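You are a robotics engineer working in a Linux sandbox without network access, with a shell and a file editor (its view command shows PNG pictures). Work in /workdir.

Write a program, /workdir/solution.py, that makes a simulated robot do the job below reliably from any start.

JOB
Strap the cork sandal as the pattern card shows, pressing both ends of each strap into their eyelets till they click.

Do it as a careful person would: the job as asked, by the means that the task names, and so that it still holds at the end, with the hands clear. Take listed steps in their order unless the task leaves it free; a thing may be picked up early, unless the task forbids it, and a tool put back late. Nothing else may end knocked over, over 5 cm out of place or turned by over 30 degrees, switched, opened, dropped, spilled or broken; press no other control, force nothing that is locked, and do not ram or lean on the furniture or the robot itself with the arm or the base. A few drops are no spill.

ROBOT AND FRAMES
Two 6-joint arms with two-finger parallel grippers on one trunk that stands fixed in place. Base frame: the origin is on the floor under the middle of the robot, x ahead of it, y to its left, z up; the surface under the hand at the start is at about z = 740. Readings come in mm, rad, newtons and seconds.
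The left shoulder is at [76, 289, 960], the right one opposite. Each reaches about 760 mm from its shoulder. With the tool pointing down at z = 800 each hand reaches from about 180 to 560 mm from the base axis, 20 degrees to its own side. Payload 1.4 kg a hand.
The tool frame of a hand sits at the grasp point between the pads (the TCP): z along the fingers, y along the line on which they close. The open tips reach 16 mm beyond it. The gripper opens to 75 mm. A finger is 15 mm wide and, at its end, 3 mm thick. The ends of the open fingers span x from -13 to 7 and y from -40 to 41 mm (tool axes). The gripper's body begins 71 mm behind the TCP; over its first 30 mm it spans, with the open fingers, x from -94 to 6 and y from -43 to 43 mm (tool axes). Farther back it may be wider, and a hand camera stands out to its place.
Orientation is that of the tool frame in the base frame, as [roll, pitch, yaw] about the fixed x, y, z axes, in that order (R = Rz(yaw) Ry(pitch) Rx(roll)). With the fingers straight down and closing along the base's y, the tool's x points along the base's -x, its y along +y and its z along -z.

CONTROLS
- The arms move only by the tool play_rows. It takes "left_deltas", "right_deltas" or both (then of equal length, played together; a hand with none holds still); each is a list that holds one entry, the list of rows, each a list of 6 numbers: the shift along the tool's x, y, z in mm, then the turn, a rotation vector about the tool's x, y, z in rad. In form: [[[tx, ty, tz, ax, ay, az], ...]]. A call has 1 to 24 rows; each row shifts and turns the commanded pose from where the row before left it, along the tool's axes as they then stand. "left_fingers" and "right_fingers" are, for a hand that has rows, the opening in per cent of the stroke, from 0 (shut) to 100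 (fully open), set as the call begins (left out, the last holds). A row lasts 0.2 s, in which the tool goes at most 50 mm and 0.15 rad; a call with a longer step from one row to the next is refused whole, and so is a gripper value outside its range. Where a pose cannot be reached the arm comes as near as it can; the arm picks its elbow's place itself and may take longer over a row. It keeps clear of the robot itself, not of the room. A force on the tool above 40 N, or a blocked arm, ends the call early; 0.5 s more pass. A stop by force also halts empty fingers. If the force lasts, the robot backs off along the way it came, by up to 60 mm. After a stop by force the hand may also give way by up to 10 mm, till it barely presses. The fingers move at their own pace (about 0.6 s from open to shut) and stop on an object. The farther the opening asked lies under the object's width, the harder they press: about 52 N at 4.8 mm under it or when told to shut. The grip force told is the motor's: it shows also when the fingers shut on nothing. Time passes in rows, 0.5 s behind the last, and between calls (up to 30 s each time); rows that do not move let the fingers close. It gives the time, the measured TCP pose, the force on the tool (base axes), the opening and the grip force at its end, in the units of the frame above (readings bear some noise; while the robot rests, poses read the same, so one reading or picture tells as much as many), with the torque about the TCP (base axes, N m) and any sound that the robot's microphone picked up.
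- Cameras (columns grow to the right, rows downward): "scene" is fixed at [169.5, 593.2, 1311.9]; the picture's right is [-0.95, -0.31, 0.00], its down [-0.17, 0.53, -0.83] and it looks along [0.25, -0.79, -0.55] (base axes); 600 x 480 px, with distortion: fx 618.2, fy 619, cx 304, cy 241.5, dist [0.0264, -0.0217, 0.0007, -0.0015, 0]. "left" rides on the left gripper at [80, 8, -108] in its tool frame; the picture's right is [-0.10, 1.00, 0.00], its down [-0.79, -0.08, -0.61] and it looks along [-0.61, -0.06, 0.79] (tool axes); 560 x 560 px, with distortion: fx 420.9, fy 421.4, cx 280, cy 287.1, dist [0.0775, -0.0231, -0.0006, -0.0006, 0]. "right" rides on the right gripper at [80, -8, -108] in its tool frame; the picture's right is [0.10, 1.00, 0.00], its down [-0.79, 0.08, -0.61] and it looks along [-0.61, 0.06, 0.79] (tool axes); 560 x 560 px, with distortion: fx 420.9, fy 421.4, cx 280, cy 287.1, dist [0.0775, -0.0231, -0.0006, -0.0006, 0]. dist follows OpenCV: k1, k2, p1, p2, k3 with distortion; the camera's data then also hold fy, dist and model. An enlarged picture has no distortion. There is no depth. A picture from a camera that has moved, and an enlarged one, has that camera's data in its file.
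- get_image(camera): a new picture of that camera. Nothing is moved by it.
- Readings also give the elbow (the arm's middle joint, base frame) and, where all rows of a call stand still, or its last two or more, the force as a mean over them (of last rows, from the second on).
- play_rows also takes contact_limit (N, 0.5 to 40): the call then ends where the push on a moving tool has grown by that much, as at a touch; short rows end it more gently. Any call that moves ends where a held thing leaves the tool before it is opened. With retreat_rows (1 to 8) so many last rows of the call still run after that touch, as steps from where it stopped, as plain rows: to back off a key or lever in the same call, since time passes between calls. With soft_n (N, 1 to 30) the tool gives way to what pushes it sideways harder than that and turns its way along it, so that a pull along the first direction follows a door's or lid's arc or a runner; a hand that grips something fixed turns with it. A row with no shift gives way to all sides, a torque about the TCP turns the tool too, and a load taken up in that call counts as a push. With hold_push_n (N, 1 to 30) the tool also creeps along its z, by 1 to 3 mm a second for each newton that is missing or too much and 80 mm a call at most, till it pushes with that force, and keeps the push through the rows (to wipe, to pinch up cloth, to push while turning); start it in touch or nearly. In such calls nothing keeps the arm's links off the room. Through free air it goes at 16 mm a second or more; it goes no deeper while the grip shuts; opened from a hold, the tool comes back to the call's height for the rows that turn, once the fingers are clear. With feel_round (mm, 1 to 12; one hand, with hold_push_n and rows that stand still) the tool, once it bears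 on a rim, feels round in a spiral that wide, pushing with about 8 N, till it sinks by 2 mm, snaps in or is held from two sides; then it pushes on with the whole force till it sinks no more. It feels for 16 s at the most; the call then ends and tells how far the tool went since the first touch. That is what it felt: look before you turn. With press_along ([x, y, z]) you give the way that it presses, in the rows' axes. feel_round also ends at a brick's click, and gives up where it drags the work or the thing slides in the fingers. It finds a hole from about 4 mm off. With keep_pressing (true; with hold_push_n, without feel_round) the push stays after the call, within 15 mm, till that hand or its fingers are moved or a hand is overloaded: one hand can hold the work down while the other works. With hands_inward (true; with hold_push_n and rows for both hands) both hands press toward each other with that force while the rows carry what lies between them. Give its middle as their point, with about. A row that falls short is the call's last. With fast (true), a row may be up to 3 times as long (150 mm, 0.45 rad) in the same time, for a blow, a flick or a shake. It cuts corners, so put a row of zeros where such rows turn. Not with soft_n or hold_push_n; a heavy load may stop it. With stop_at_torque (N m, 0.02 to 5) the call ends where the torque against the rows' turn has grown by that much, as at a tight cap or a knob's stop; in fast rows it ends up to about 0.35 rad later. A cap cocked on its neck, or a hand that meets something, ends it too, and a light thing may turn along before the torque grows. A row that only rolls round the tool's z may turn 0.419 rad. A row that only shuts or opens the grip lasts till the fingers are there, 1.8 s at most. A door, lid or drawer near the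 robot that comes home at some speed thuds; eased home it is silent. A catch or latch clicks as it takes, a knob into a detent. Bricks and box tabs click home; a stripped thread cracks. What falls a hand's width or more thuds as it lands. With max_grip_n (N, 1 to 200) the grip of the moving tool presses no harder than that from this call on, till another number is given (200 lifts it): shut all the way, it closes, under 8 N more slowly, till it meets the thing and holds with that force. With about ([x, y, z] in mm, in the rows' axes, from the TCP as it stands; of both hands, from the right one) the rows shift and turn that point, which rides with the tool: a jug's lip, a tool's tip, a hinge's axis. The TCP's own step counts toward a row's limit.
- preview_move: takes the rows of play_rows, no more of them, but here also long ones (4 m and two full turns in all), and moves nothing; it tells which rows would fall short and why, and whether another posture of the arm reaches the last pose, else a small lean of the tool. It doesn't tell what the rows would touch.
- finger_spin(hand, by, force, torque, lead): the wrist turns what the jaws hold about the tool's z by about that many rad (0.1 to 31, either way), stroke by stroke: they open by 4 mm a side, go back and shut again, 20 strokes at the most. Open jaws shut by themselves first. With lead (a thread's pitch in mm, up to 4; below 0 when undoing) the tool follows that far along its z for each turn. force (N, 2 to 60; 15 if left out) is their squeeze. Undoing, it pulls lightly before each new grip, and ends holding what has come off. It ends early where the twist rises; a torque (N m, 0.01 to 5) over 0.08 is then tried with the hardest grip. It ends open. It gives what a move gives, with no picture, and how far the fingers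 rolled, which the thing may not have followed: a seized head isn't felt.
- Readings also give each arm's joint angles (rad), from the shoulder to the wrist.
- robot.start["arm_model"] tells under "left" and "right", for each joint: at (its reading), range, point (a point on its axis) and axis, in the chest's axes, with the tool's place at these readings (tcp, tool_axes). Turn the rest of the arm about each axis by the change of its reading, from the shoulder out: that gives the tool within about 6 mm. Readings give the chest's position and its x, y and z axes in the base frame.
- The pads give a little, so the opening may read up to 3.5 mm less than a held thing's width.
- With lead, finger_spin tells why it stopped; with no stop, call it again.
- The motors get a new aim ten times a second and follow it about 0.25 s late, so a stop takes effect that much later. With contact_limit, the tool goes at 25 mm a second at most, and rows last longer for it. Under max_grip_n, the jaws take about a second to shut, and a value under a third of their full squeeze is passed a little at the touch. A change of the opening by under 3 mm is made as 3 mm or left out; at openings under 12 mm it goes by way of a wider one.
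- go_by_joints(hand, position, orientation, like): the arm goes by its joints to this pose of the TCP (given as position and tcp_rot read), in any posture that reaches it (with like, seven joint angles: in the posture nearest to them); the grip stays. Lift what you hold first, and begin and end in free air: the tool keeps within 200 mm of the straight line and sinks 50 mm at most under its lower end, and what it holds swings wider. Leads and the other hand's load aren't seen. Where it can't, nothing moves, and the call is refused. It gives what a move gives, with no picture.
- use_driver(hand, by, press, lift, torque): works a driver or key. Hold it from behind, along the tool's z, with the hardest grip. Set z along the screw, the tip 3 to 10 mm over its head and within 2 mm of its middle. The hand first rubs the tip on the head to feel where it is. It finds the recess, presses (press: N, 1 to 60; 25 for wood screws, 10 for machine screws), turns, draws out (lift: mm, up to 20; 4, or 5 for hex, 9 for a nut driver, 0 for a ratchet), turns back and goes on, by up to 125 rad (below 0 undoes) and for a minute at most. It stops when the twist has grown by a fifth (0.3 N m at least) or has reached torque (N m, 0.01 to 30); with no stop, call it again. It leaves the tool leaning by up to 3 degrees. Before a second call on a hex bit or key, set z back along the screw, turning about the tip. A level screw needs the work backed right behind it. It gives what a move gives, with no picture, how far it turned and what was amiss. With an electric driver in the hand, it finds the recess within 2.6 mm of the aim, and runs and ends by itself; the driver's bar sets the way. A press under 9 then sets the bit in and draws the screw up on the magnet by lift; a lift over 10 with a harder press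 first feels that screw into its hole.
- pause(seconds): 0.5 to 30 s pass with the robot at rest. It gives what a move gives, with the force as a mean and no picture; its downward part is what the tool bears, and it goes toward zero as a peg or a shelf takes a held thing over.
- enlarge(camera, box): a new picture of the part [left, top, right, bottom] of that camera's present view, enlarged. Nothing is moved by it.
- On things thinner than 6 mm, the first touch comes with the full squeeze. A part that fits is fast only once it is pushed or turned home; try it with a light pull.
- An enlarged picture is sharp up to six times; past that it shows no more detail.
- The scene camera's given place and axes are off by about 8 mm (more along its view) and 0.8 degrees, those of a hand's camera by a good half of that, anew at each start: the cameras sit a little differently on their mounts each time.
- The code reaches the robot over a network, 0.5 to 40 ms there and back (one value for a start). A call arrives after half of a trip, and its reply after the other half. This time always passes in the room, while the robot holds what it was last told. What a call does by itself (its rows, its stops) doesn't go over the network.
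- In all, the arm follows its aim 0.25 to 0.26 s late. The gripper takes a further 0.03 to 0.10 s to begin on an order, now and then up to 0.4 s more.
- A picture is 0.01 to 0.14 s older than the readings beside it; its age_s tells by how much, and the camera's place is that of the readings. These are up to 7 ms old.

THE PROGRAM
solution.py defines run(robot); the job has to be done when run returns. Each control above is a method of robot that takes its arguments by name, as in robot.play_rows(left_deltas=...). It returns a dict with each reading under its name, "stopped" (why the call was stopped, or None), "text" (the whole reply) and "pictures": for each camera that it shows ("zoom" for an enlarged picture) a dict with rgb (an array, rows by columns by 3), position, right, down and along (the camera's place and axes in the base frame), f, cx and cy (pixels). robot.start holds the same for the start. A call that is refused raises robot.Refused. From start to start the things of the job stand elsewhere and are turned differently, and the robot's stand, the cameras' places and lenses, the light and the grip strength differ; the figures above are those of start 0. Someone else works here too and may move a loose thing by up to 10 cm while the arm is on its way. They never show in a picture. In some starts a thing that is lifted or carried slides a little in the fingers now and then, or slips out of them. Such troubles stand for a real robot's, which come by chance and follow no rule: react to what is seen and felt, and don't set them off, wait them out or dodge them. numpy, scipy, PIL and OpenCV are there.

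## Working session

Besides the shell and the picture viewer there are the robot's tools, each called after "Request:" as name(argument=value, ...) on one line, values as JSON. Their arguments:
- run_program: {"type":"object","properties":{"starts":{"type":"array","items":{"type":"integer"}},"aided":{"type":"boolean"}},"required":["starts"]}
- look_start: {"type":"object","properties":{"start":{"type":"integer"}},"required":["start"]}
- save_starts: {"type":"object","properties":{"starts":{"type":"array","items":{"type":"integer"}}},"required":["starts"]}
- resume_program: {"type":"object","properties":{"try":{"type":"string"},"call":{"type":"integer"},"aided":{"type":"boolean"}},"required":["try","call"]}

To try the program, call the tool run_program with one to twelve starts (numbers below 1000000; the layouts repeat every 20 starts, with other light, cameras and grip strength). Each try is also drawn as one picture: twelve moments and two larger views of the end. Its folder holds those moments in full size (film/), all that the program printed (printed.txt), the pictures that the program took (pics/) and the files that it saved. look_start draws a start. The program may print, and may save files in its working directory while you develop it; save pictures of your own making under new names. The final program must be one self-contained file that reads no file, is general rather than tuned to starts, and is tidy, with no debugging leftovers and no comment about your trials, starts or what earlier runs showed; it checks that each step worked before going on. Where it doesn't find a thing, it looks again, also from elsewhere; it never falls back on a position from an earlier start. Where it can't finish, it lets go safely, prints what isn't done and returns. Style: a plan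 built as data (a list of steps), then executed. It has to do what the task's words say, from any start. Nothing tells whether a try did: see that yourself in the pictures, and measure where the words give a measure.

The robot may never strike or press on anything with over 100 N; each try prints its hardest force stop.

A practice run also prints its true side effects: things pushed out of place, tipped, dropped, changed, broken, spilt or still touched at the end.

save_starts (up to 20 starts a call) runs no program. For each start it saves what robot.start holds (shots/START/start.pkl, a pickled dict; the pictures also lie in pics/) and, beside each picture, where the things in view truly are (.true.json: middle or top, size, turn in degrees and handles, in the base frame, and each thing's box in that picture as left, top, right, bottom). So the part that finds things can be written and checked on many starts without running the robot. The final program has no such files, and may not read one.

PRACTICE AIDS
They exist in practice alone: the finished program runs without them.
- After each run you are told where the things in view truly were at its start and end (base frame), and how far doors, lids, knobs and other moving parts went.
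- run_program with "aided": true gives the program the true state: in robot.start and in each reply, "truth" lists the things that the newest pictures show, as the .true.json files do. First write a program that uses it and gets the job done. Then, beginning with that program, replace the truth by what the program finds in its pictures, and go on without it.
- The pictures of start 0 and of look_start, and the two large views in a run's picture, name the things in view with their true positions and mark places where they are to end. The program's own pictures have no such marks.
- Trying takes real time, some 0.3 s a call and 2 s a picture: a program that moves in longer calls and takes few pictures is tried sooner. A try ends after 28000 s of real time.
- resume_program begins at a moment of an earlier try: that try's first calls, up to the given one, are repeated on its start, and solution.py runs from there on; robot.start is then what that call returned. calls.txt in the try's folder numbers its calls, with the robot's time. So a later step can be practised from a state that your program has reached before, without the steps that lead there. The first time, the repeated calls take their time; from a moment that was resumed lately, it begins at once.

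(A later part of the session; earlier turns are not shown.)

View /workdir/view/hand_0.png

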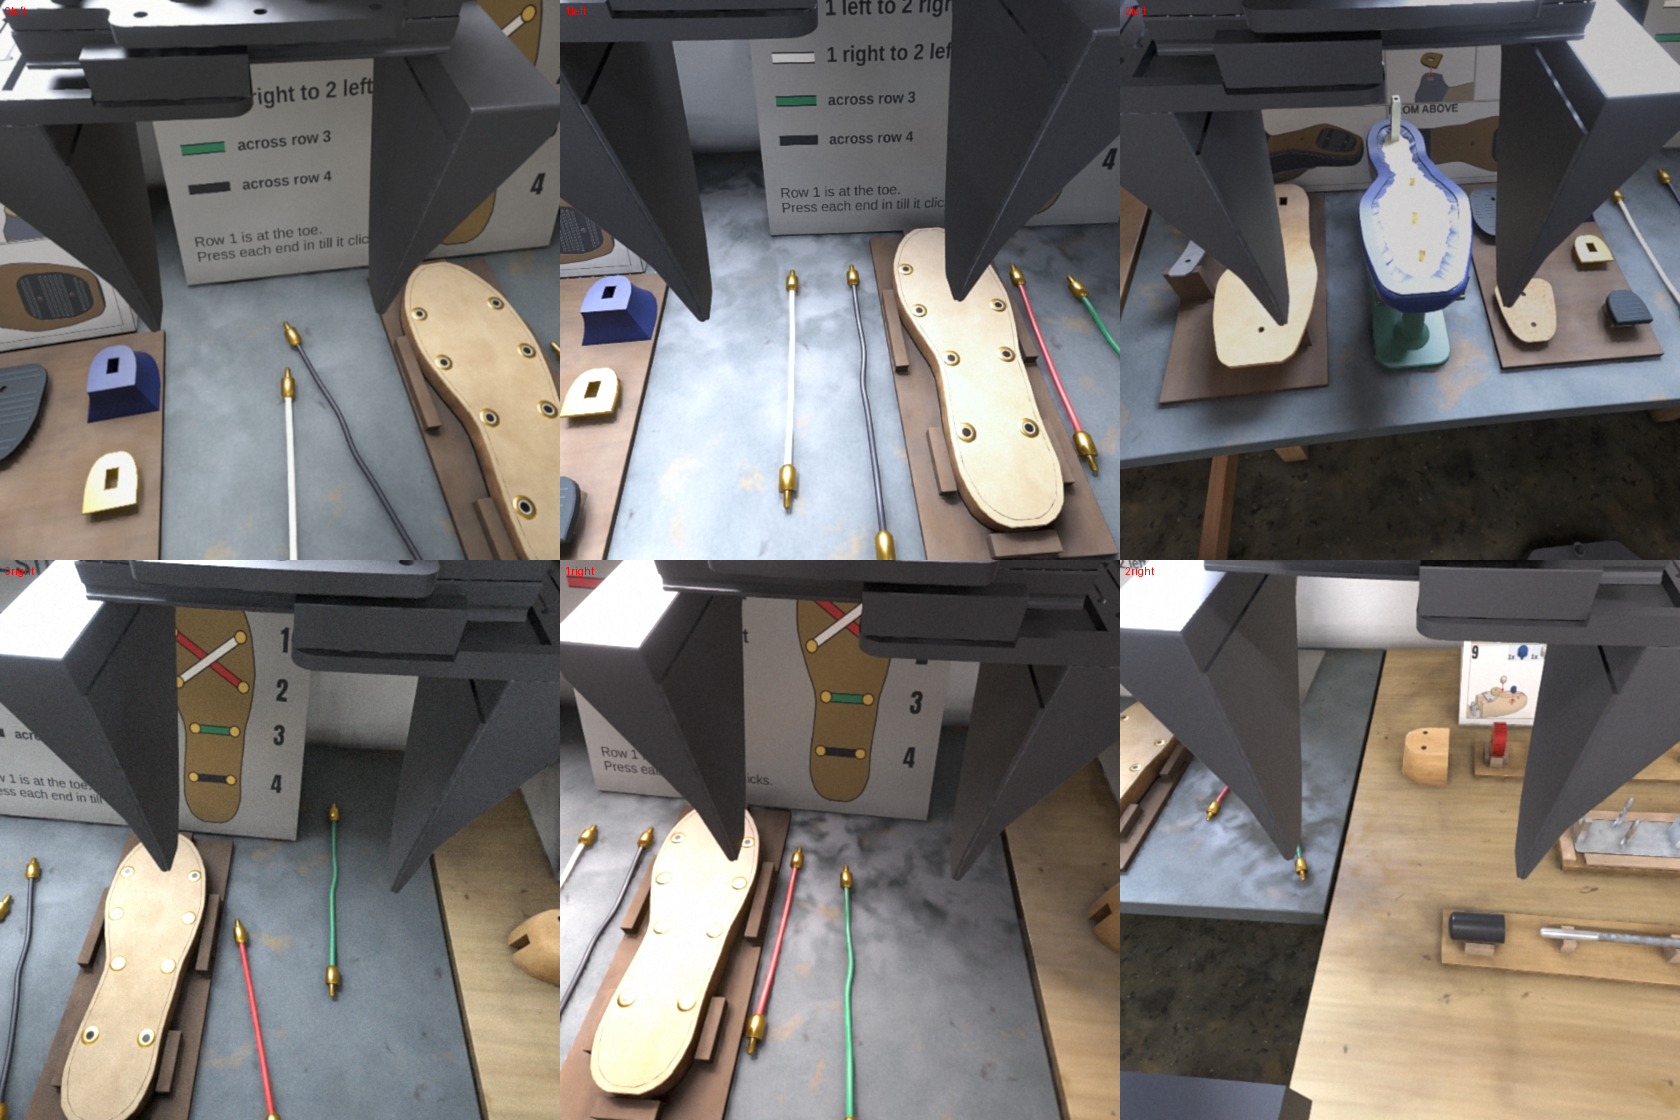

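```bash
mkdir -p /workdir/dev; cd /workdir; cat > dev/lib0.py <<'EOF'
import numpy as np, pickle, time
from scipy.spatial.transform import Rotation as Rot
def rpy(a): return Rot.from_euler('xyz',a).as_matrix()
def rv(v): return Rot.from_rotvec(v).as_matrix()
def logR(R): return Rot.from_matrix(R).as_rotvec()
DOWN=np.diag([-1.,1,-1])
def Rz(a): return rv([0,0,np.radians(a)])
def Ry(a): return rv([0,np.radians(a),0])
def Rx(a): return rv([np.radians(a),0,0])
LOG=[]
class Bot:
    def __init__(s,robot):
        s.r=robot; s.last=robot.start
        s.cmd={h:s.pose(h) for h in('left','right')}
        LOG.append(('start',{},robot.start))
    def pose(s,h): return np.array(s.last[h+'_position'],float), rpy(s.last[h+'_tcp_rot'])
    def call(s,name,**k):
        t=time.time()
        out=getattr(s.r,name)(**k)
        if 'left_position' in out: s.last=out
        LOG.append((name,k,out))
        return out
    def rows(s,h,p,R,step=30,ang=0.12,nmin=1):
        p0,R0=s.cmd[h]; p=np.array(p,float)
        w=logR(R0.T@R); n=int(max(nmin,np.ceil(np.linalg.norm(p-p0)/step),np.ceil(np.linalg.norm(w)/ang)))
        rows=[];Rc=R0
        for i in range(n):
            rows.append([float(x) for x in np.r_[Rc.T@((p-p0)/n),w/n]]); Rc=Rc@rv(w/n)
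        return rows
    def go(s,h,p,R,fingers=None,step=30,ang=0.12,nmin=1,still=0,**k):
        rows=s.rows(h,p,R,step,ang,nmin)+[[0.]*6]*still
        for i in range(0,len(rows),24):
            a={h+'_deltas':[rows[i:i+24]]}
            if fingers is not None: a[h+'_fingers']=fingers
            out=s.call('play_rows',**a,**k)
            if out['stopped']: print('STOP',out['stopped']); break
        s.cmd[h]=(np.array(p,float),R)
        q,Q=s.pose(h)
        print(h,'cmd',np.round(p,1),'err',np.round(q-p,1),np.round(np.degrees(logR(Q@R.T)),1),'F',out[h+'_force'],'w',out[h+'_grip_width'],'q',out[h+'_joint angles'],'t',out['t'],list(out['pictures']) if 'pictures' in out else None)
        return out
    def pic(s,c): return s.call('get_image',camera=c)['pictures'][c]
    def zoom(s,c,box): return s.call('enlarge',camera=c,box=[int(b) for b in box])['pictures']['zoom']
def save(name='log.pkl'): pickle.dump(LOG,open(name,'wb'))
def proj(pic,P):
    d=np.asarray(P,float)-pic['position']; z=d@pic['along']
    return np.array([pic['cx']+pic['f']*(d@pic['right'])/z, pic['cy']+pic['f']*(d@pic['down'])/z])
EOF
cat > dev/e1.py <<'EOF'
def run(robot):
    b=Bot(robot)
    out=b.go('left',[300,60,800],DOWN)
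    print(out['text']); print(out.keys())
    p=b.pic('left')
    print({k:v for k,v in p.items() if k!='rgb'})
    u=proj(p,[378,82,746]); b.zoom('left',[u[0]-70,u[1]-70,u[0]+70,u[1]+70])
    b.go('left',[300,60,800],DOWN,fingers=0,still=4)
    b.pic('left'); b.zoom('left',[210,170,350,310])
    b.go('left',[300,150,950],DOWN,fingers=100)
    b.go('right',[330,-69,830],DOWN)
    p=b.pic('right')
    u=proj(p,[340,-69,772]); z=b.zoom('right',[u[0]-100,u[1]-100,u[0]+100,u[1]+100])
    print({k:(v if k!='rgb' else v.shape) for k,v in z.items()})
    b.go('right',[330,-100,900],DOWN,fingers=20)
    s=b.pic('scene')
    u=proj(s,[340,-100,960]); b.zoom('scene',[u[0]-100,u[1]-100,u[0]+100,u[1]+100])
    # left camera looks at the right gripper from its side
    R=Rz(-90)@DOWN@Ry(-50)
    print(R)
    out=b.call('preview_move',left_deltas=[b.rows('left',[340,40,930],R)])
    print(out['text'])
    save()
EOF
cat dev/lib0.py dev/e1.py > solution.py
```

```text
(no output)
```

Request:
run_program(starts=[0], aided=true)

```text
start 0: the program ran to its end; ended at 9 s after 14 calls; force stops 0; side effects: none; picture: runs/002_start0/film.png
truly, at the start (base frame, mm): red strap middle [291.0, -170.0, 744.0]; red strap end middle [215.0, -192.0, 746.0], turned -73.0 degrees; red strap end middle [366.0, -147.0, 746.0], turned -73.0 degrees; white strap middle [290.0, 94.0, 744.0]; white strap end middle [203.0, 106.0, 746.0], turned -98.0 degrees; white strap end middle [378.0, 82.0, 746.0], turned -98.0 degrees; green strap middle [424.0, -238.0, 744.0]; green strap end middle [326.0, -235.0, 746.0], turned -92.0 degrees; green strap end middle [522.0, -240.0, 746.0], turned -92.0 degrees; black strap middle [317.0, 39.0, 743.0]; black strap end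 middle [211.0, 6.0, 746.0], turned -73.0 degrees; black strap end middle [422.0, 72.0, 746.0], turned -73.0 degrees; heel plate middle [324.0, 214.0, 759.0], turned 180.0 degrees; heel tip middle [246.0, 214.0, 762.0], turned 180.0 degrees; block heel middle [399.0, 214.0, 764.0], turned 180.0 degrees; cork sandal sole middle [335.0, -69.0, 760.0], turned 0.0 degrees
truly, at the end (base frame, mm): red strap middle [291.0, -170.0, 744.0]; red strap end middle [215.0, -192.0, 746.0], turned -73.0 degrees; red strap end middle [366.0, -147.0, 746.0], turned -73.0 degrees; white strap middle [290.0, 94.0, 744.0]; white strap end middle [203.0, 106.0, 746.0], turned -98.0 degrees; white strap end middle [378.0, 82.0, 746.0], turned -98.0 degrees; green strap middle [424.0, -238.0, 744.0]; green strap end middle [326.0, -235.0, 746.0], turned -92.0 degrees; green strap end middle [522.0, -240.0, 746.0], turned -92.0 degrees; black strap middle [317.0, 39.0, 743.0]; black strap end middle [211.0, 6.0, 746.0], turned -73.0 degrees; black strap end middle [422.0, 72.0, 746.0], turned -73.0 degrees; cork sandal sole middle [335.0, -69.0, 760.0], turned 0.0 degrees; heel tip middle [246.0, 214.0, 762.0], turned 180.0 degrees; heel plate middle [324.0, 214.0, 759.0], turned 180.0 degrees; block heel middle [399.0, 214.0, 764.0], turned 180.0 degrees
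.8
left_position: [301.7, 59.7, 801.1]
left_tcp_rot: [-3.135, -0.002, 3.14]
left_force: [0.6, 1.0, 2.4]
left_torque: [-0.04, 0.05, -0.04]
left_grip_width: 75.0
left_gripper_force: 0.0
left_joint angles: [0.698, 0.572, 0.0, 1.831, 0.735, 1.564, 0.695]
left_elbow: [185.0, 195.1, 1182.0]
right_position: [278.3, -184.4, 1016.2]
right_tcp_rot: [3.135, 0.002, -3.136]
right_force: [-1.0, -0.1, -0.2]
right_torque: [-0.01, 0.01, 0.01]
right_grip_width: 75.0
right_gripper_force: 0.0
right_joint angles: [0.414, 0.059, 0.0, 1.62, 1.457, 1.566, 0.408]
right_elbow: [93.0, -286.0, 1224.1]
left joints allow a turn about the tool's z of: [2.793, -1.396]
chest position: [-0.1, -0.0, 959.8]
chest axes: [[1.0, 0.0, 0.0], [0.0, 1.0, 0.0], [0.0, 0.0, 1.0]]
dict_keys(['stopped', 'text', 't', 'left_position', 'left_tcp_rot', 'left_force', 'left_torque', 'left_grip_width', 'left_gripper_force', 'left_joint angles', 'left_elbow', 'right_position', 'right_tcp_rot', 'right_force', 'right_torque', 'right_grip_width', 'right_gripper_force', 'right_joint angles', 'right_elbow', "left joints allow a turn about the tool's z of", 'chest position', 'chest axes', 'truth', 'pictures'])
{'position': array([222.3,  68.2, 908.8]), 'right': array([ 0.0998,  0.995 , -0.0054]), 'down': array([ 0.7877, -0.0757,  0.6114]), 'along': array([ 0.6079, -0.0653, -0.7913]), 'f': 420.9, 'cx': 280.0, 'cy': 287.1, 'fy': 421.4, 'dist': array([ 0.0775, -0.0231, -0.0006, -0.0006,  0.    ]), 'model': 'radial', 'age_s': 0.021}
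left cmd [300  60 800] err [ 0.7  0.1 -0.4] [-0.1  0.1 -0.3] F [2.5, -0.3, -0.9] w 0.0 q [0.7, 0.574, 0.0, 1.833, 0.733, 1.567, 0.695] t 3.7 []
left cmd [300 150 950] err [ 1.3 -2.4 -1.6] [0.1 0.2 0.2] F [0.6, -1.0, -2.2] w 74.5 q [0.49, 0.206, 0.0, 1.724, 1.216, 1.571, 0.494] t 5.5 []
right cmd [330 -69 830] err [-1.4  0.1  1.1] [0.2 0.  0.2] F [-2.3, -2.2, 1.9] w 75.0 q [0.635, 0.567, 0.0, 1.7, 0.871, 1.567, 0.632] t 7.7 []
{'position': array([248.8, -77.4, 938.2]), 'right': array([-0.1012,  0.9948,  0.0058]), 'down': array([0.7873, 0.0765, 0.6119]), 'along': array([ 0.6082,  0.0664, -0.7909]), 'f': 1183.9, 'cx': 293.7, 'cy': 462.9, 'age_s': 0.018, 'rgb': (560, 560, 3)}
right cmd [ 330 -100  900] err [-0.3  1.1 -3. ] [-0.2  0.3 -0.1] F [3.0, 2.5, -2.5] w 15.4 q [0.569, 0.428, 0.0, 1.635, 1.084, 1.571, 0.572] t 8.8 []
[[-1.42727521e-16  1.00000000e+00  1.70096036e-16]
 [ 6.42787610e-01  2.22044605e-16 -7.66044443e-01]
 [-7.66044443e-01  0.00000000e+00 -6.42787610e-01]]
every row is in reach
```

```bash
cd /workdir; ls runs/002_start0 runs/002_start0/*/; cat runs/002_start0/calls.txt | cut -c1-200; cat > dev/mont.py <<'EOF'
import sys
from PIL import Image, ImageDraw
def mont(files,out,cols=3,size=560,rot=False):
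    ims=[Image.open(f).convert('RGB') for f in files]
    rows=(len(ims)+cols-1)//cols
    W=Image.new('RGB',(cols*size,rows*size))
    for i,(f,im) in enumerate(zip(files,ims)):
        k=size/max(im.size); im=im.resize((int(im.size[0]*k),int(im.size[1]*k)),Image.LANCZOS)
        if rot: im=im.rotate(180)
        ImageDraw.Draw(im).text((5,5),f.split('/')[-1],fill='red')
        W.paste(im,((i%cols)*size,(i//cols)*size))
    W.save(out)
if __name__=='__main__':
    a=sys.argv[1:]; cols=3;size=560;rot=False
    while a[0].startswith('-'):
        if a[0]=='-c': cols=int(a[1]); a=a[2:]
        elif a[0]=='-s': size=int(a[1]); a=a[2:]
        elif a[0]=='-r': rot=True; a=a[1:]
    mont(a,'/workdir/view/m.png',cols,size,rot)
EOF
python3 dev/mont.py $(ls runs/002_start0/pics/*.png | grep -v 000_)
```

```text
runs/002_start0:
calls.txt
film
film.png
log.pkl
pics
printed.txt
solution.py

runs/002_start0/film/:
00_0s.png
01_0s.png
02_6s.png
03_6s.png
04_6s.png
05_6s.png
06_9s.png
07_9s.png
08_9s.png
09_9s.png
10_9s.png
11_9s.png

runs/002_start0/pics/:
000_left.json
000_left.png
000_right.json
000_right.png
000_scene.json
000_scene.png
002_left.json
002_left.png
003_zoom.json
003_zoom.png
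005_left.json
005_left.png
006_zoom.json
006_zoom.png
010_right.json
010_right.png
011_zoom.json
011_zoom.png
013_scene.json
013_scene.png
014_zoom.json
014_zoom.png
1 1.8 s play_rows
2 1.8 s get_image
3 1.8 s enlarge
4 3.7 s play_rows
5 3.8 s get_image
6 3.8 s enlarge
7 5.5 s play_rows
8 7.7 s play_rows
9 7.7 s get_image
10 7.7 s enlarge
11 8.8 s play_rows
12 8.8 s get_image
13 8.9 s enlarge
14 8.9 s preview_move
```

View /workdir/view/m.png

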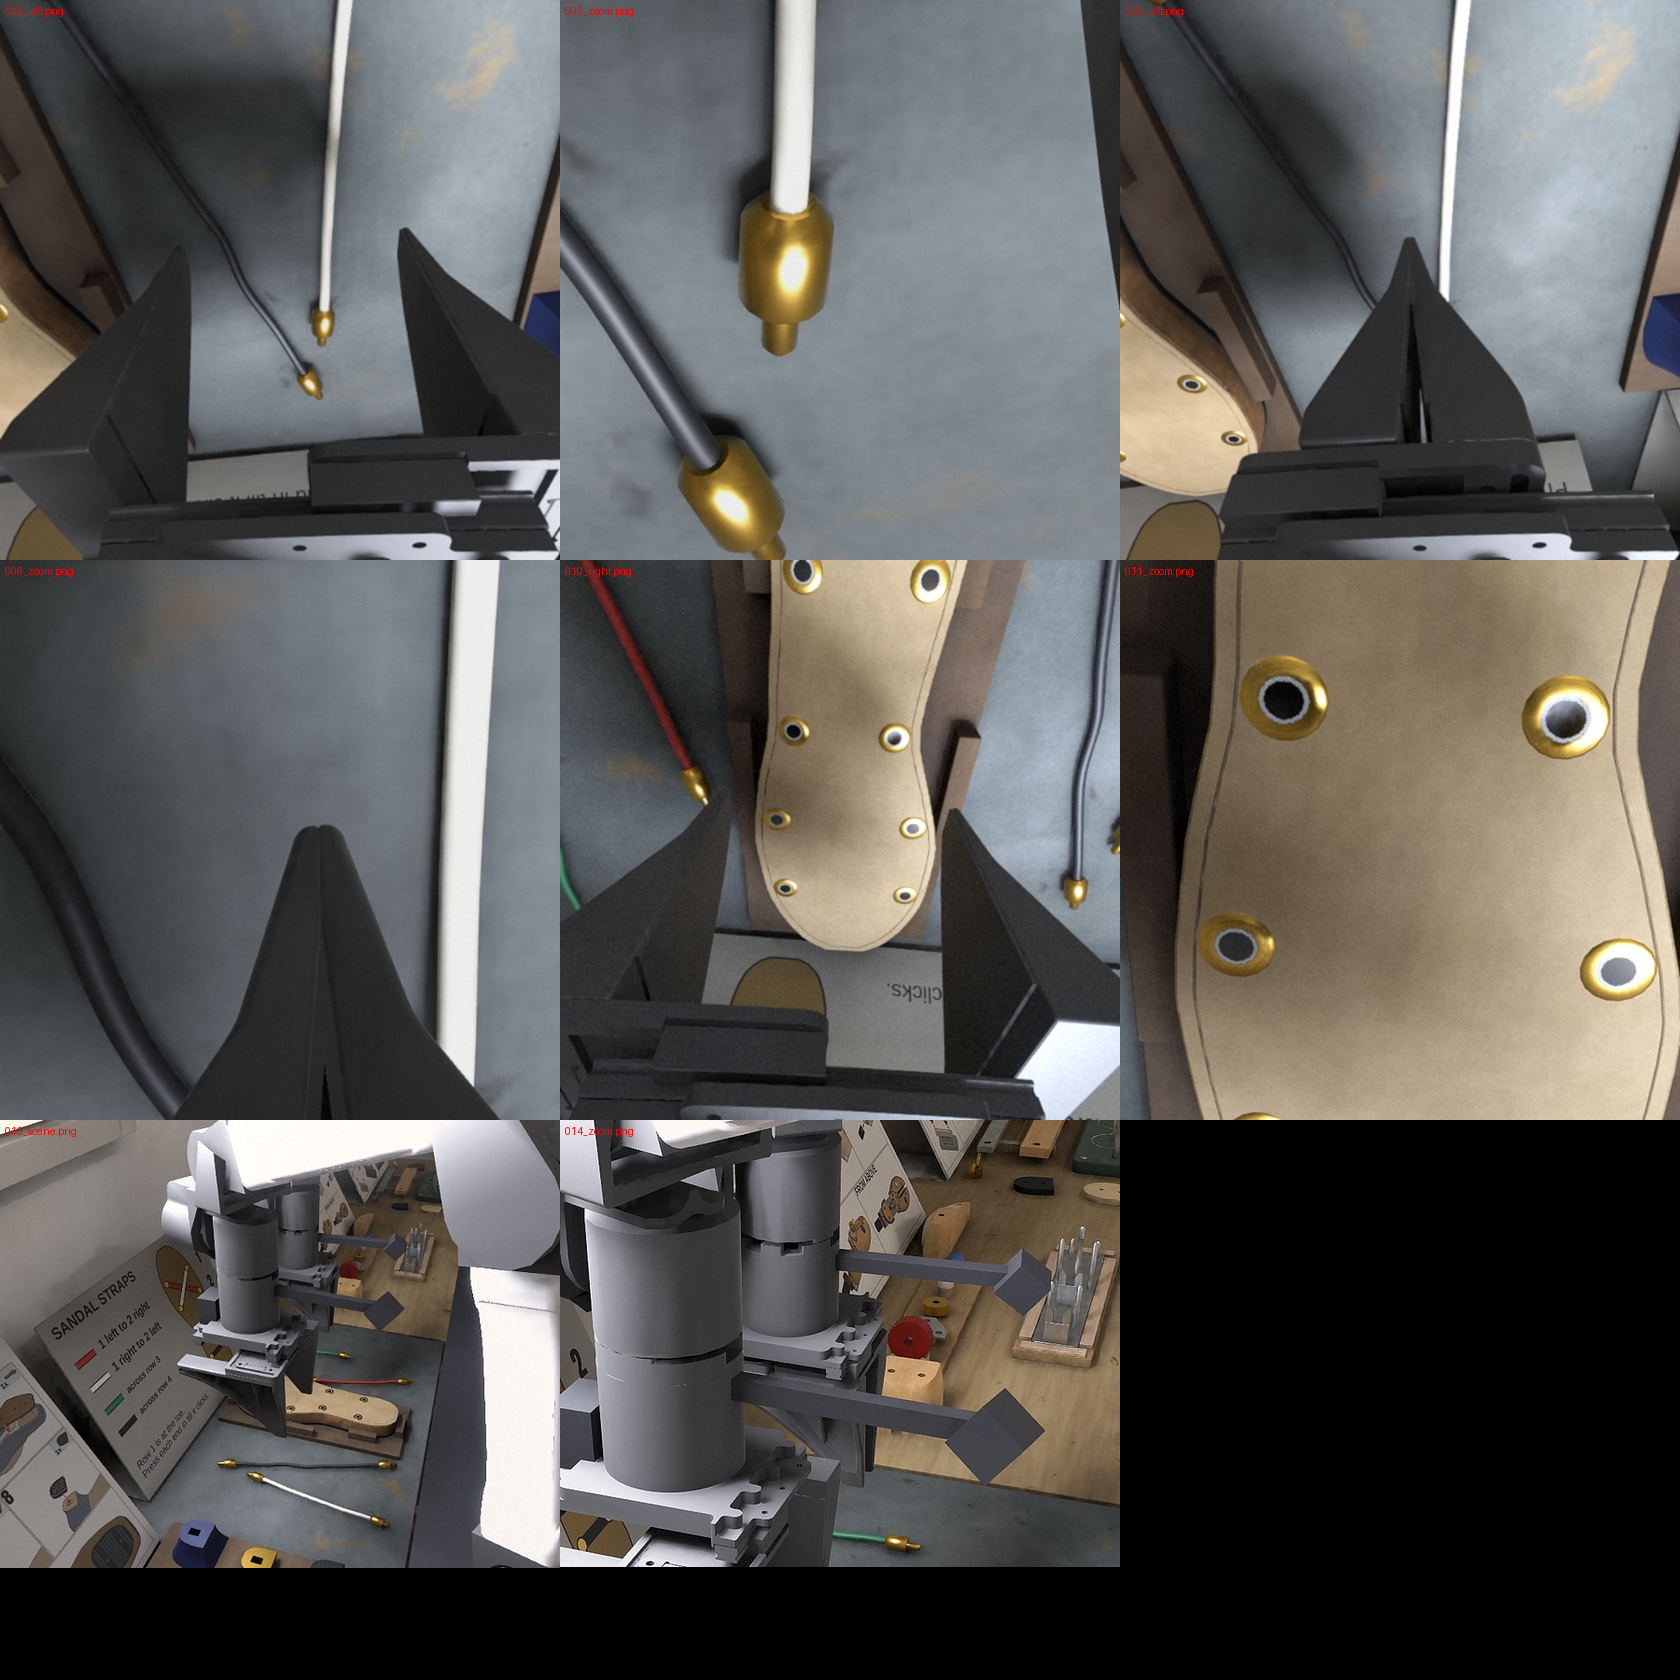

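```bash
cd /workdir; cat > dev/e2.py <<'EOF'
def run(robot):
    b=Bot(robot)
    b.go('left',[300,200,970],DOWN,fingers=0)
    b.go('right',[330,-100,900],DOWN,fingers=0)
    R=Rz(-90)@DOWN@Ry(-35)
    b.go('left',[340,120,900],R,fingers=100)
    p=b.pic('left')
    u=proj(p,[345,-100,915]); b.zoom('left',[u[0]-70,u[1]-70,u[0]+70,u[1]+70])
    b.go('right',[330,-100,900],Rz(90)@DOWN,fingers=16)
    p=b.pic('left')
    u=proj(p,[330,-100,915]); b.zoom('left',[u[0]-70,u[1]-70,u[0]+70,u[1]+70])
    b.go('right',[330,-100,900],DOWN,fingers=100)
    b.go('right',[330,-200,950],DOWN,fingers=100)
    # pick the white far end, tool vertical
    R=Rz(-8)@DOWN
    b.go('left',[375,82,850],R,fingers=50)
    b.go('left',[375,82,780],R)
    b.pic('left')
    b.go('left',[375,82,750],R,step=5,contact_limit=6)
    b.pic('left')
    save()
EOF
cat dev/lib0.py dev/e2.py > solution.py
```

```text
(no output)
```

Request:
run_program(starts=[0], aided=true)

```text
start 0: the program ran to its end; ended at 21 s after 15 calls; force stops 0; side effects: none; picture: runs/003_start0/film.png
truly, at the start (base frame, mm): red strap middle [291.0, -170.0, 744.0]; red strap end middle [215.0, -192.0, 746.0], turned -73.0 degrees; red strap end middle [366.0, -147.0, 746.0], turned -73.0 degrees; white strap middle [290.0, 94.0, 744.0]; white strap end middle [203.0, 106.0, 746.0], turned -98.0 degrees; white strap end middle [378.0, 82.0, 746.0], turned -98.0 degrees; green strap middle [424.0, -238.0, 744.0]; green strap end middle [326.0, -235.0, 746.0], turned -92.0 degrees; green strap end middle [522.0, -240.0, 746.0], turned -92.0 degrees; black strap middle [317.0, 39.0, 743.0]; black strap end middle [211.0, 6.0, 746.0], turned -73.0 degrees; black strap end middle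 [422.0, 72.0, 746.0], turned -73.0 degrees; heel plate middle [324.0, 214.0, 759.0], turned 180.0 degrees; heel tip middle [246.0, 214.0, 762.0], turned 180.0 degrees; block heel middle [399.0, 214.0, 764.0], turned 180.0 degrees; cork sandal sole middle [335.0, -69.0, 760.0], turned 0.0 degrees
truly, at the end (base frame, mm): red strap middle [291.0, -170.0, 744.0]; red strap end middle [366.0, -147.0, 746.0], turned -73.0 degrees; white strap middle [290.0, 94.0, 744.0]; white strap end middle [203.0, 106.0, 746.0], turned -98.0 degrees; white strap end middle [378.0, 82.0, 746.0], turned -98.0 degrees; green strap middle [424.0, -238.0, 744.0]; green strap end middle [326.0, -235.0, 746.0], turned -92.0 degrees; green strap end middle [522.0, -240.0, 746.0], turned -92.0 degrees; black strap middle [317.0, 39.0, 743.0]; black strap end middle [211.0, 6.0, 746.0], turned -73.0 degrees; black strap end middle [422.0, 72.0, 746.0], turned -73.0 degrees; block heel middle [399.0, 214.0, 764.0], turned 180.0 degrees; heel plate middle [324.0, 214.0, 759.0], turned 180.0 degrees; cork sandal sole middle [335.0, -69.0, 760.0], turned 0.0 degrees; parts board middle [325.0, 262.0, 752.0], turned -90.0 degrees; heel tip middle [246.0, 214.0, 762.0], turned 180.0 degrees
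left cmd [300 200 970] err [ 1.   1.2 -1.1] [0.1 0.5 0.3] F [5.9, -2.1, 1.8] w 0.0 q [0.333, 0.119, 0.0, 1.745, 1.286, 1.569, 0.339] t 1.4 []
right cmd [ 330 -100  900] err [-2.4  0.3  1.6] [0.1 0.  0.3] F [-4.6, -3.8, -0.7] w 0.0 q [0.571, 0.41, 0.0, 1.642, 1.089, 1.569, 0.565] t 3.1 []
left cmd [340 120 900] err [ 0.1  2.2 -0.5] [0.2 0.1 0.3] F [-6.6, 0.0, -1.1] w 74.5 q [0.401, 0.11, 0.0, 2.065, 0.7, 1.018, -1.087] t 6.4 []
right cmd [ 330 -100  900] err [-0.8  0.7 -0.1] [-0.2  0.2 -0.4] F [4.8, 3.4, 0.1] w 12.0 q [0.737, 0.393, 0.0, 1.674, 1.079, 1.571, -0.827] t 9.9 []
right cmd [ 330 -100  900] err [-1.   0.4 -0.5] [-0.1  0.1  0.4] F [5.4, 3.4, 1.5] w 74.8 q [0.571, 0.421, 0.0, 1.635, 1.089, 1.571, 0.562] t 13.3 []
right cmd [ 330 -200  950] err [ 0.1 -1.4  0.1] [-0.2  0.  -0.2] F [0.2, 0.1, -3.7] w 74.8 q [0.305, 0.223, 0.0, 1.695, 1.223, 1.574, 0.309] t 14.6 []
left cmd [375  82 850] err [ 0.1 -0.7  0.6] [-0.3 -0.1 -0.4] F [-6.7, 5.0, 0.3] w 37.5 q [0.559, 0.661, 0.0, 1.461, 1.014, 1.567, 0.412] t 17.8 []
left cmd [375  82 780] err [-0.3 -1.3  1.5] [-0.3  0.  -0.2] F [-0.8, 1.8, 1.7] w 37.5 q [0.56, 0.775, 0.0, 1.562, 0.803, 1.567, 0.417] t 18.9 []
STOP stopped in row 6 (left hand): the force on the tool changed by as much as was asked; the commanded pose now lies on the row's line, as far along as the tool got
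left cmd [375  82 750] err [-0.8 -0.6  7.6] [-0.2  0.3 -0.2] F [-4.2, 3.1, 1.9] w 37.5 q [0.559, 0.826, 0.0, 1.58, 0.738, 1.566, 0.417] t 20.9 []
```

```bash
cd /workdir; R=$(ls -d runs/* | tail -1); python3 dev/mont.py $(ls $R/pics/*.png | grep -v 000_)
```

```text
(no output)
```

View /workdir/view/m.png

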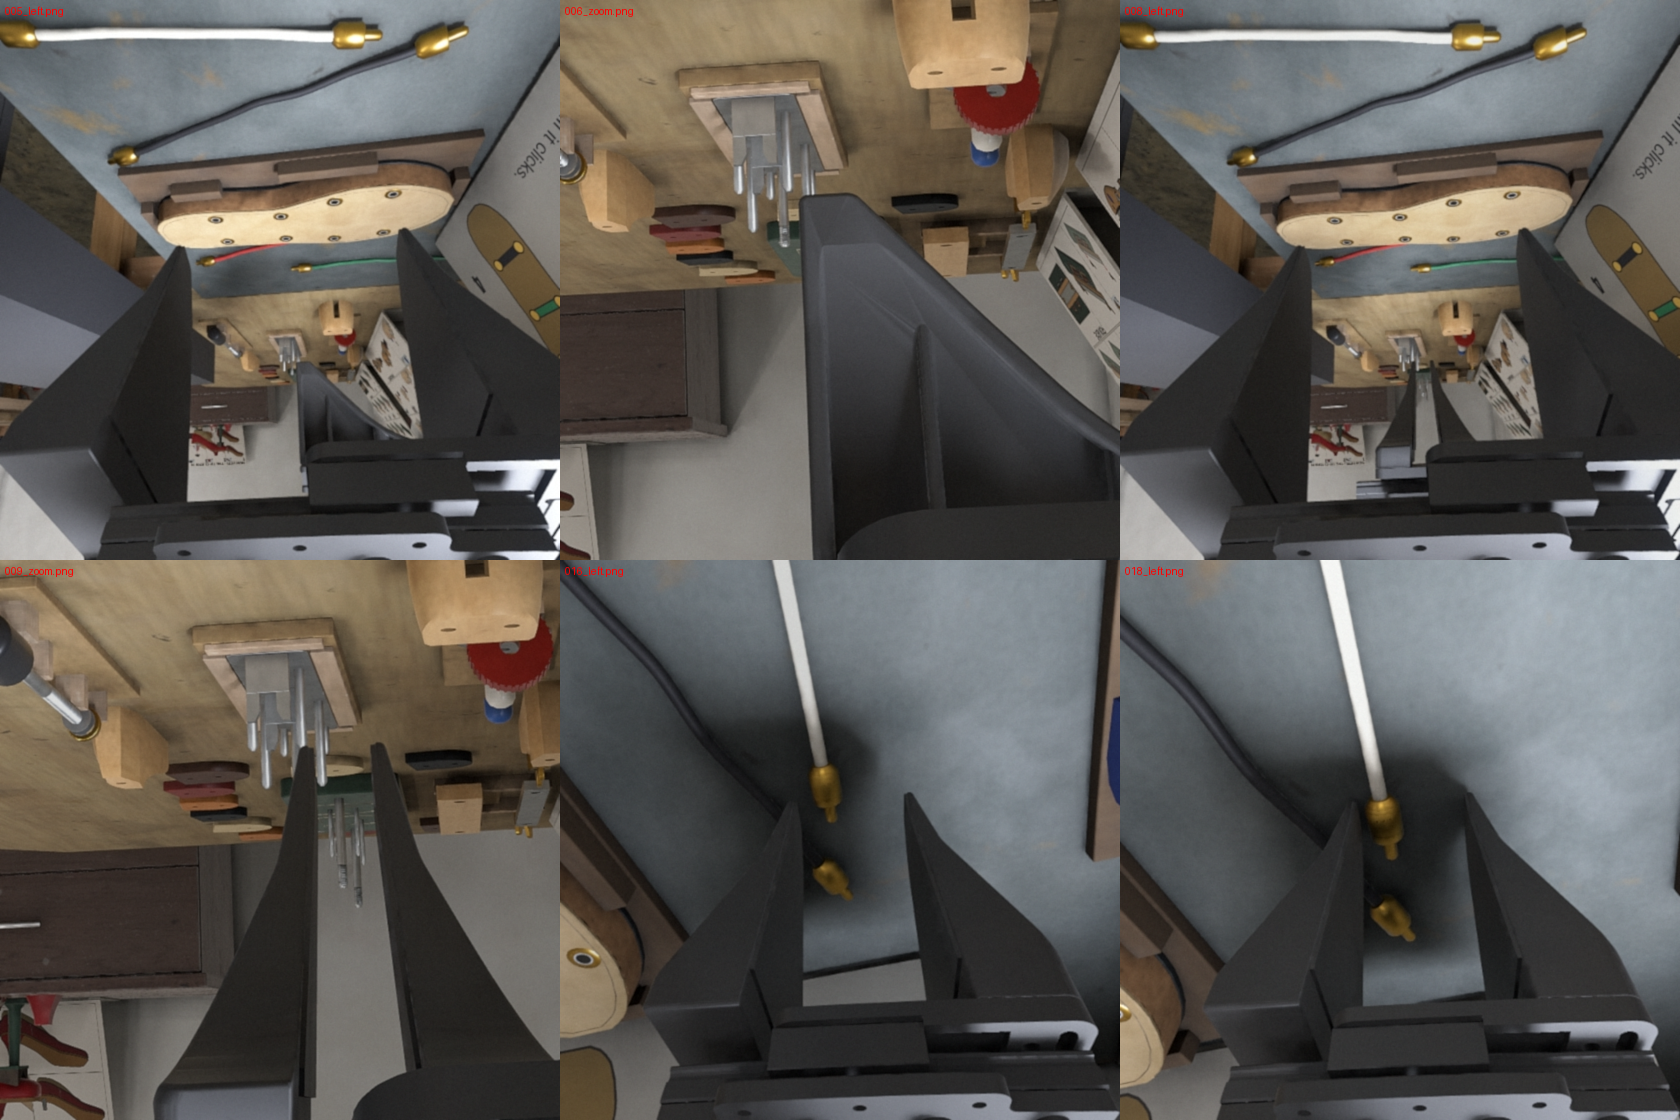

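```bash
cd /workdir; cat > dev/kin.py <<'EOF'
import numpy as np
from scipy.spatial.transform import Rotation as Rot
J=[0,1,3,4,5,6]
def rod(a,t):
    K=np.array([[0,-a[2],a[1]],[a[2],0,-a[0]],[-a[1],a[0],0]])
    return np.eye(3)+np.sin(t)*K+(1-np.cos(t))*K@K
class Kin:
    def __init__(s,start,h):
        m=start['arm_model'][h]; c=np.array(start['chest position'],float); A=np.array(start['chest axes']).T
        s.at=np.array(m['at'])[J]; s.lim=np.array(m['range'])[J]
        s.pt=np.array(m['point'])[J]@A.T+c; s.ax=np.array(m['axis'])[J]@A.T; s.ax/=np.linalg.norm(s.ax,axis=1)[:,None]
        s.p=A@np.array(m['tcp'])+c; U,_,V=np.linalg.svd(A@np.array(m['tool_axes']).T); s.R=U@V
    def fk(s,q,full=False):
        R=np.eye(3);t=np.zeros(3);P=[];A=[]
        for i in range(6):
            P.append(R@s.pt[i]+t);A.append(R@s.ax[i])
            Q=rod(s.ax[i],q[i]-s.at[i]); t=t+R@(s.pt[i]-Q@s.pt[i]); R=R@Q
        p=R@s.p+t
        return (p,R@s.R,np.array(P),np.array(A)) if full else (p,R@s.R)
    def ik(s,p,R,q0=None,n=40):
        q=np.array(s.at if q0 is None else q0,float)
        for _ in range(n):
            a,B,P,A=s.fk(q,True)
            e=np.r_[p-a,200*Rot.from_matrix(R@B.T).as_rotvec()]
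            if np.linalg.norm(e)<0.02: break
            Jm=np.vstack([np.cross(A,a-P).T,200*A.T])
            d=np.linalg.solve(Jm.T@Jm+25*np.eye(6),Jm.T@e); m=np.abs(d).max()
            q=np.clip(q+d*min(1,0.4/m),s.lim[:,0],s.lim[:,1])
        return q,np.linalg.norm(e)
    def margin(s,q): return np.minimum(q-s.lim[:,0],s.lim[:,1]-q).min()
EOF
cat > dev/t1.py <<'EOF'
import sys; sys.path.insert(0,'dev')
from kin import *; from lib0 import *
L=pickle.load(open('runs/003_start0/log.pkl','rb')); st=L[0][2]
for h in('left','right'):
    K=Kin(st,h)
    for n,k,o in L:
        if n=='play_rows':
            p,R=K.fk(np.array(o[h+'_joint angles'])[J]); print(h,np.round(p-o[h+'_position'],1),np.round(np.degrees(logR(R@rpy(o[h+'_tcp_rot']).T)),2))
    q=np.array([0,0,np.pi/2,0,np.pi/2,0]);p,R,P,A=K.fk(q,True); print(np.round(p,1),np.round(R,3),np.round(P,1),np.round(A,3))
def tool(az,tilt):
    # az: heading of the tool's -x (0 = ahead); tilt>0: camera side down
    return Rz(az)@DOWN@Ry(tilt)
print(tool(0,45))
K=Kin(st,'right')
for name,P in [('near',[215,-170,756]),('mid',[350,-100,770]),('far',[540,-120,770]),('far2',[590,-300,756]),('farL',[540,60,780]),('nearL',[260,60,780])]:
    print(name,P)
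    for tilt in (45,55,35,0,-35,-45,-55):
        s=''
        for az in range(-180,180,15):
            q=K.at; ok=False
            for seed in (0,1):
                q0=K.at.copy(); 
                if seed: q0[5]=np.clip(-np.radians(az),-2,2); q0[3]=0.3
                q,e=K.ik(np.array(P,float),tool(az,tilt),q0)
                if e<0.5 and K.margin(q)>0.08: ok=True;break
            s+=('%5d'%az) if ok else '    .'
        print('%4d'%tilt,s)
EOF
python3 dev/t1.py
```

```text
left [-0.5 -0.2 -0.3] [-0.03 -0.02  0.02]
left [-0.3 -0.2 -0.5] [-0.01  0.03  0.08]
left [-0.2  0.2 -0.2] [0.02 0.02 0.02]
left [-0.6  0.2 -0.5] [0.12 0.11 0.03]
left [ 0.1 -0.3 -0.1] [0.02 0.02 0.02]
left [ 0.  -0.3 -0.1] [0.02 0.02 0.07]
left [ 0.   0.  -0.1] [-0.01 -0.03 -0.02]
left [-0.1  0.2 -0.1] [ 0.09 -0.   -0.02]
left [-0.2  0.2 -0.4] [0.01 0.01 0.09]
[ 565.2  300.  1239.7] [[-0.  0.  1.]
 [-0.  1. -0.]
 [-1. -0. -0.]] [[  59.9  300.   918.9]
 [  79.9  300.   959.8]
 [  79.9  299.9 1223.8]
 [ 325.   300.  1283.8]
 [ 398.9  300.  1323.2]
 [ 434.3  300.  1283.7]] [[ 0.  0. -1.]
 [ 0.  1.  0.]
 [ 0.  1.  0.]
 [ 0.  1. -0.]
 [ 0. -0.  1.]
 [-1.  0.  0.]]
right [-0.   0.3 -0. ] [ 0.   -0.08  0.02]
right [-0.3 -0.2 -0.1] [0.01 0.02 0.02]
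right [-0.4 -0.4 -0.5] [-0.02  0.07  0.02]
right [ 0.  -0.1 -0.2] [ 0.05 -0.03  0.02]
right [-0.3  0.1 -0.1] [-0.02  0.04  0.08]
right [ 0.1 -0.1 -0.1] [ 0.04 -0.09 -0.02]
right [0.4 0.1 0.3] [ 0.07 -0.09  0.03]
right [0.3 0.  0.2] [ 0.07 -0.09  0.03]
right [ 0.3 -0.2  0.3] [-0.04 -0.12  0.03]
[ 565.1 -300.  1239.8] [[ 0.  0.  1.]
 [-0.  1. -0.]
 [-1. -0.  0.]] [[  59.9 -300.   918.9]
 [  79.9 -300.   959.8]
 [  79.9 -299.9 1223.8]
 [ 324.9 -300.  1283.8]
 [ 398.9 -300.  1323.3]
 [ 434.2 -300.  1283.8]] [[ 0.  0.  1.]
 [ 0.  1.  0.]
 [ 0.  1. -0.]
 [ 0.  1. -0.]
 [ 0. -0. -1.]
 [ 1. -0.  0.]]
[[-0.70710678  0.         -0.70710678]
 [ 0.          1.          0.        ]
 [ 0.70710678  0.         -0.70710678]]
near [215, -170, 756]
  45  -180    .    .    .    .    .  -90  -75  -60  -45  -30  -15    0   15   30   45   60   75   90  105  120  135  150  165
  55  -180    .    .    .    . -105  -90  -75  -60  -45  -30  -15    0   15   30   45   60   75   90  105  120  135  150  165
  35     .    .    .    .    .    .  -90  -75  -60  -45  -30  -15    0   15   30   45   60   75   90  105  120  135  150  165
   0     .    .    .    .    .    .    .  -75  -60  -45  -30  -15    0   15   30   45   60   75   90  105  120  135  150    .
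 -35     .    .    .    .    .    .    .    .    .  -45  -30  -15    0    .    .    .    .   75   90  105  120    .    .    .
 -45     .    .    .    .    .    .    .    .    .    .  -30  -15    .    .    .    .    .    .   90  105  120    .    .    .
 -55     .    .    .    .    .    .    .    .    .    .  -30  -15    .    .    .    .    .    .   90  105    .    .    .    .
mid [350, -100, 770]
  45     .    .    .    .    .    .  -90  -75  -60  -45  -30    .    .    .    .    .    .    .    .  105  120  135  150  165
  55     .    .    .    .    .    .  -90  -75  -60  -45    .    .    .    .    .    .    .    .    .    .  120  135  150    .
  35     .    .    .    .    .    .  -90  -75  -60  -45  -30  -15    .    .    .    .    .   75   90  105  120  135  150    .
   0     .    .    .    .    .    .    .  -75  -60  -45  -30  -15    0   15   30   45   60   75   90  105  120  135  150    .
 -35     .    .    .    .    .    .    .    .  -60  -45  -30  -15    0   15   30   45   60   75   90  105  120    .    .    .
 -45     .    .    .    .    .    .    .    .    .  -45  -30  -15    0   15   30   45   60   75   90  105  120    .    .    .
 -55     .    .    .    .    .    .    .    .    .  -45  -30  -15    0   15   30   45   60   75   90  105  120    .    .    .
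far [540, -120, 770]
  45     .    .    .    .    .    .  -90  -75    .    .    .    .    .    .    .    .    .    .    .    .  120  135    .    .
  55     .    .    .    .    .    .  -90    .    .    .    .    .    .    .    .    .    .    .    .    .  120  135    .    .
  35     .    .    .    .    .    .  -90  -75    .    .    .    .    .    .    .    .    .    .    .    .  120  135    .    .
   0     .    .    .    .    .    .  -90  -75  -60  -45    .    .    .    .    .    .    .    .   90  105  120  135    .    .
 -35     .    .    .    .    .    .    .    .  -60  -45  -30  -15    0   15   30   45   60   75   90  105    .    .    .    .
 -45     .    .    .    .    .    .    .    .  -60  -45  -30  -15    0   15   30   45   60   75   90  105    .    .    .    .
 -55     .    .    .    .    .    .    .    .  -60  -45  -30  -15    0   15   30   45   60   75   90  105    .    .    .    .
far2 [590, -300, 756]
  45     .    .    .    . -120 -105    .    .    .    .    .    .    .    .    .    .    .    .    .  105  120    .    .    .
  55     .    .    .    . -120 -105    .    .    .    .    .    .    .    .    .    .    .    .    .  105  120    .    .    .
  35     .    .    .    . -120 -105    .    .    .    .    .    .    .    .    .    .    .    .    .  105  120    .    .    .
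   0     .    .    .    .    . -105  -90    .    .    .    .    .    .    .    .    .    .    .   90  105    .    .    .    .
 -35     .    .    .    .    .    .    .  -75  -60  -45  -30  -15    0   15   30   45   60   75    .    .    .    .    .    .
 -45     .    .    .    .    .    .    .  -75  -60  -45  -30  -15    0   15   30   45   60   75    .    .    .    .    .    .
 -55     .    .    .    .    .    .    .  -75  -60  -45  -30  -15    0   15   30   45   60   75    .    .    .    .    .    .
farL [540, 60, 780]
  45     .    .    .    .    .    .    .    .    .    .    .    .    .    .    .    .    .    .    .    .    .    .    .    .
  55     .    .    .    .    .    .    .    .    .    .    .    .    .    .    .    .    .    .    .    .    .    .    .    .
  35     .    .    .    .    .    .    .    .    .    .    .    .    .    .    .    .    .    .    .    .    .    .    .    .
   0     .    .    .    .    .    .    .    .    .    .    .    .    .    .    .    .    .    .    .    .    .    .    .    .
 -35     .    .    .    .    .    .    .    .    .    .    .    .    0   15   30   45   60   75    .    .    .    .    .    .
 -45     .    .    .    .    .    .    .    .    .    .    .  -15    0   15   30   45   60   75   90    .    .    .    .    .
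 -55     .    .    .    .    .    .    .    .    .    .    .  -15    0   15   30   45   60   75   90    .    .    .    .    .
nearL [260, 60, 780]
  45  -180    .    .    .    .    .    .    .  -60  -45  -30  -15    .    .    .    .    .    .    .    .    .    .  150  165
  55  -180    .    .    .    .    .    .    .  -60  -45  -30    .    .    .    .    .    .    .    .    .    .    .  150  165
  35  -180    .    .    .    .    .    .    .  -60  -45  -30  -15    .    .    .    .    .    .    .    .    .  135  150  165
   0     .    .    .    .    .    .    .    .    .  -45  -30  -15    0   15   30   45   60   75   90  105  120  135  150  165
 -35     .    .    .    .    .    .    .    .    .    .  -30  -15    0   15   30   45   60   75   90  105  120  135  150    .
 -45     .    .    .    .    .    .    .    .    .    .  -30  -15    0   15   30   45   60   75   90  105  120  135  150    .
 -55     .    .    .    .    .    .    .    .    .    .    .  -15    0   15   30   45   60   75   90  105  120  135    .    .
```

```bash
cd /workdir; cat >> dev/lib0.py <<'EOF'
def tool(az,tilt): return Rz(az)@DOWN@Ry(tilt)
def ends(o,col=''): return [(t['name'][0],t['centre'],t['yaw'],t['tilt']) for t in o['truth'] if t['name'].endswith('end') and t['name'].startswith(col)]
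EOF
cat > dev/e3.py <<'EOF'
def zs(b,P,r=70,c='scene'):
    u=proj(b.r.start['pictures']['scene'] if 'pictures' in b.r.start else b.r.start['scene'],P); b.zoom(c,[u[0]-r,u[1]-r,u[0]+r,u[1]+r]); print(ends(LOG[-1][2],'white'))
def run(robot):
    b=Bot(robot)
    R=tool(-8,0)
    b.go('left',[335,78,850],R,fingers=45)
    b.go('left',[335,78,770],R)
    b.go('left',[335,78,750],R,step=5,contact_limit=6)
    b.cmd['left']=b.pose('left'); p=b.cmd['left'][0]
    b.go('left',p+[0,0,.5],R,fingers=0,still=4)
    b.pic('left')
    b.go('left',p+[0,0,50],R,step=15); zs(b,[300,80,780],110)
    b.go('left',p+[-20,0,100],R,step=15); zs(b,[300,80,800],110)
    b.go('left',p+[-30,0,170],R,step=15); zs(b,[300,80,850],110)
    for i in range(4):
        b.call('pause',seconds=0.5+0.1*i); zs(b,[300,80,850],110)
    b.pic('left')
    save()
EOF
cat dev/lib0.py dev/e3.py > solution.py
```

```text
(no output)
```

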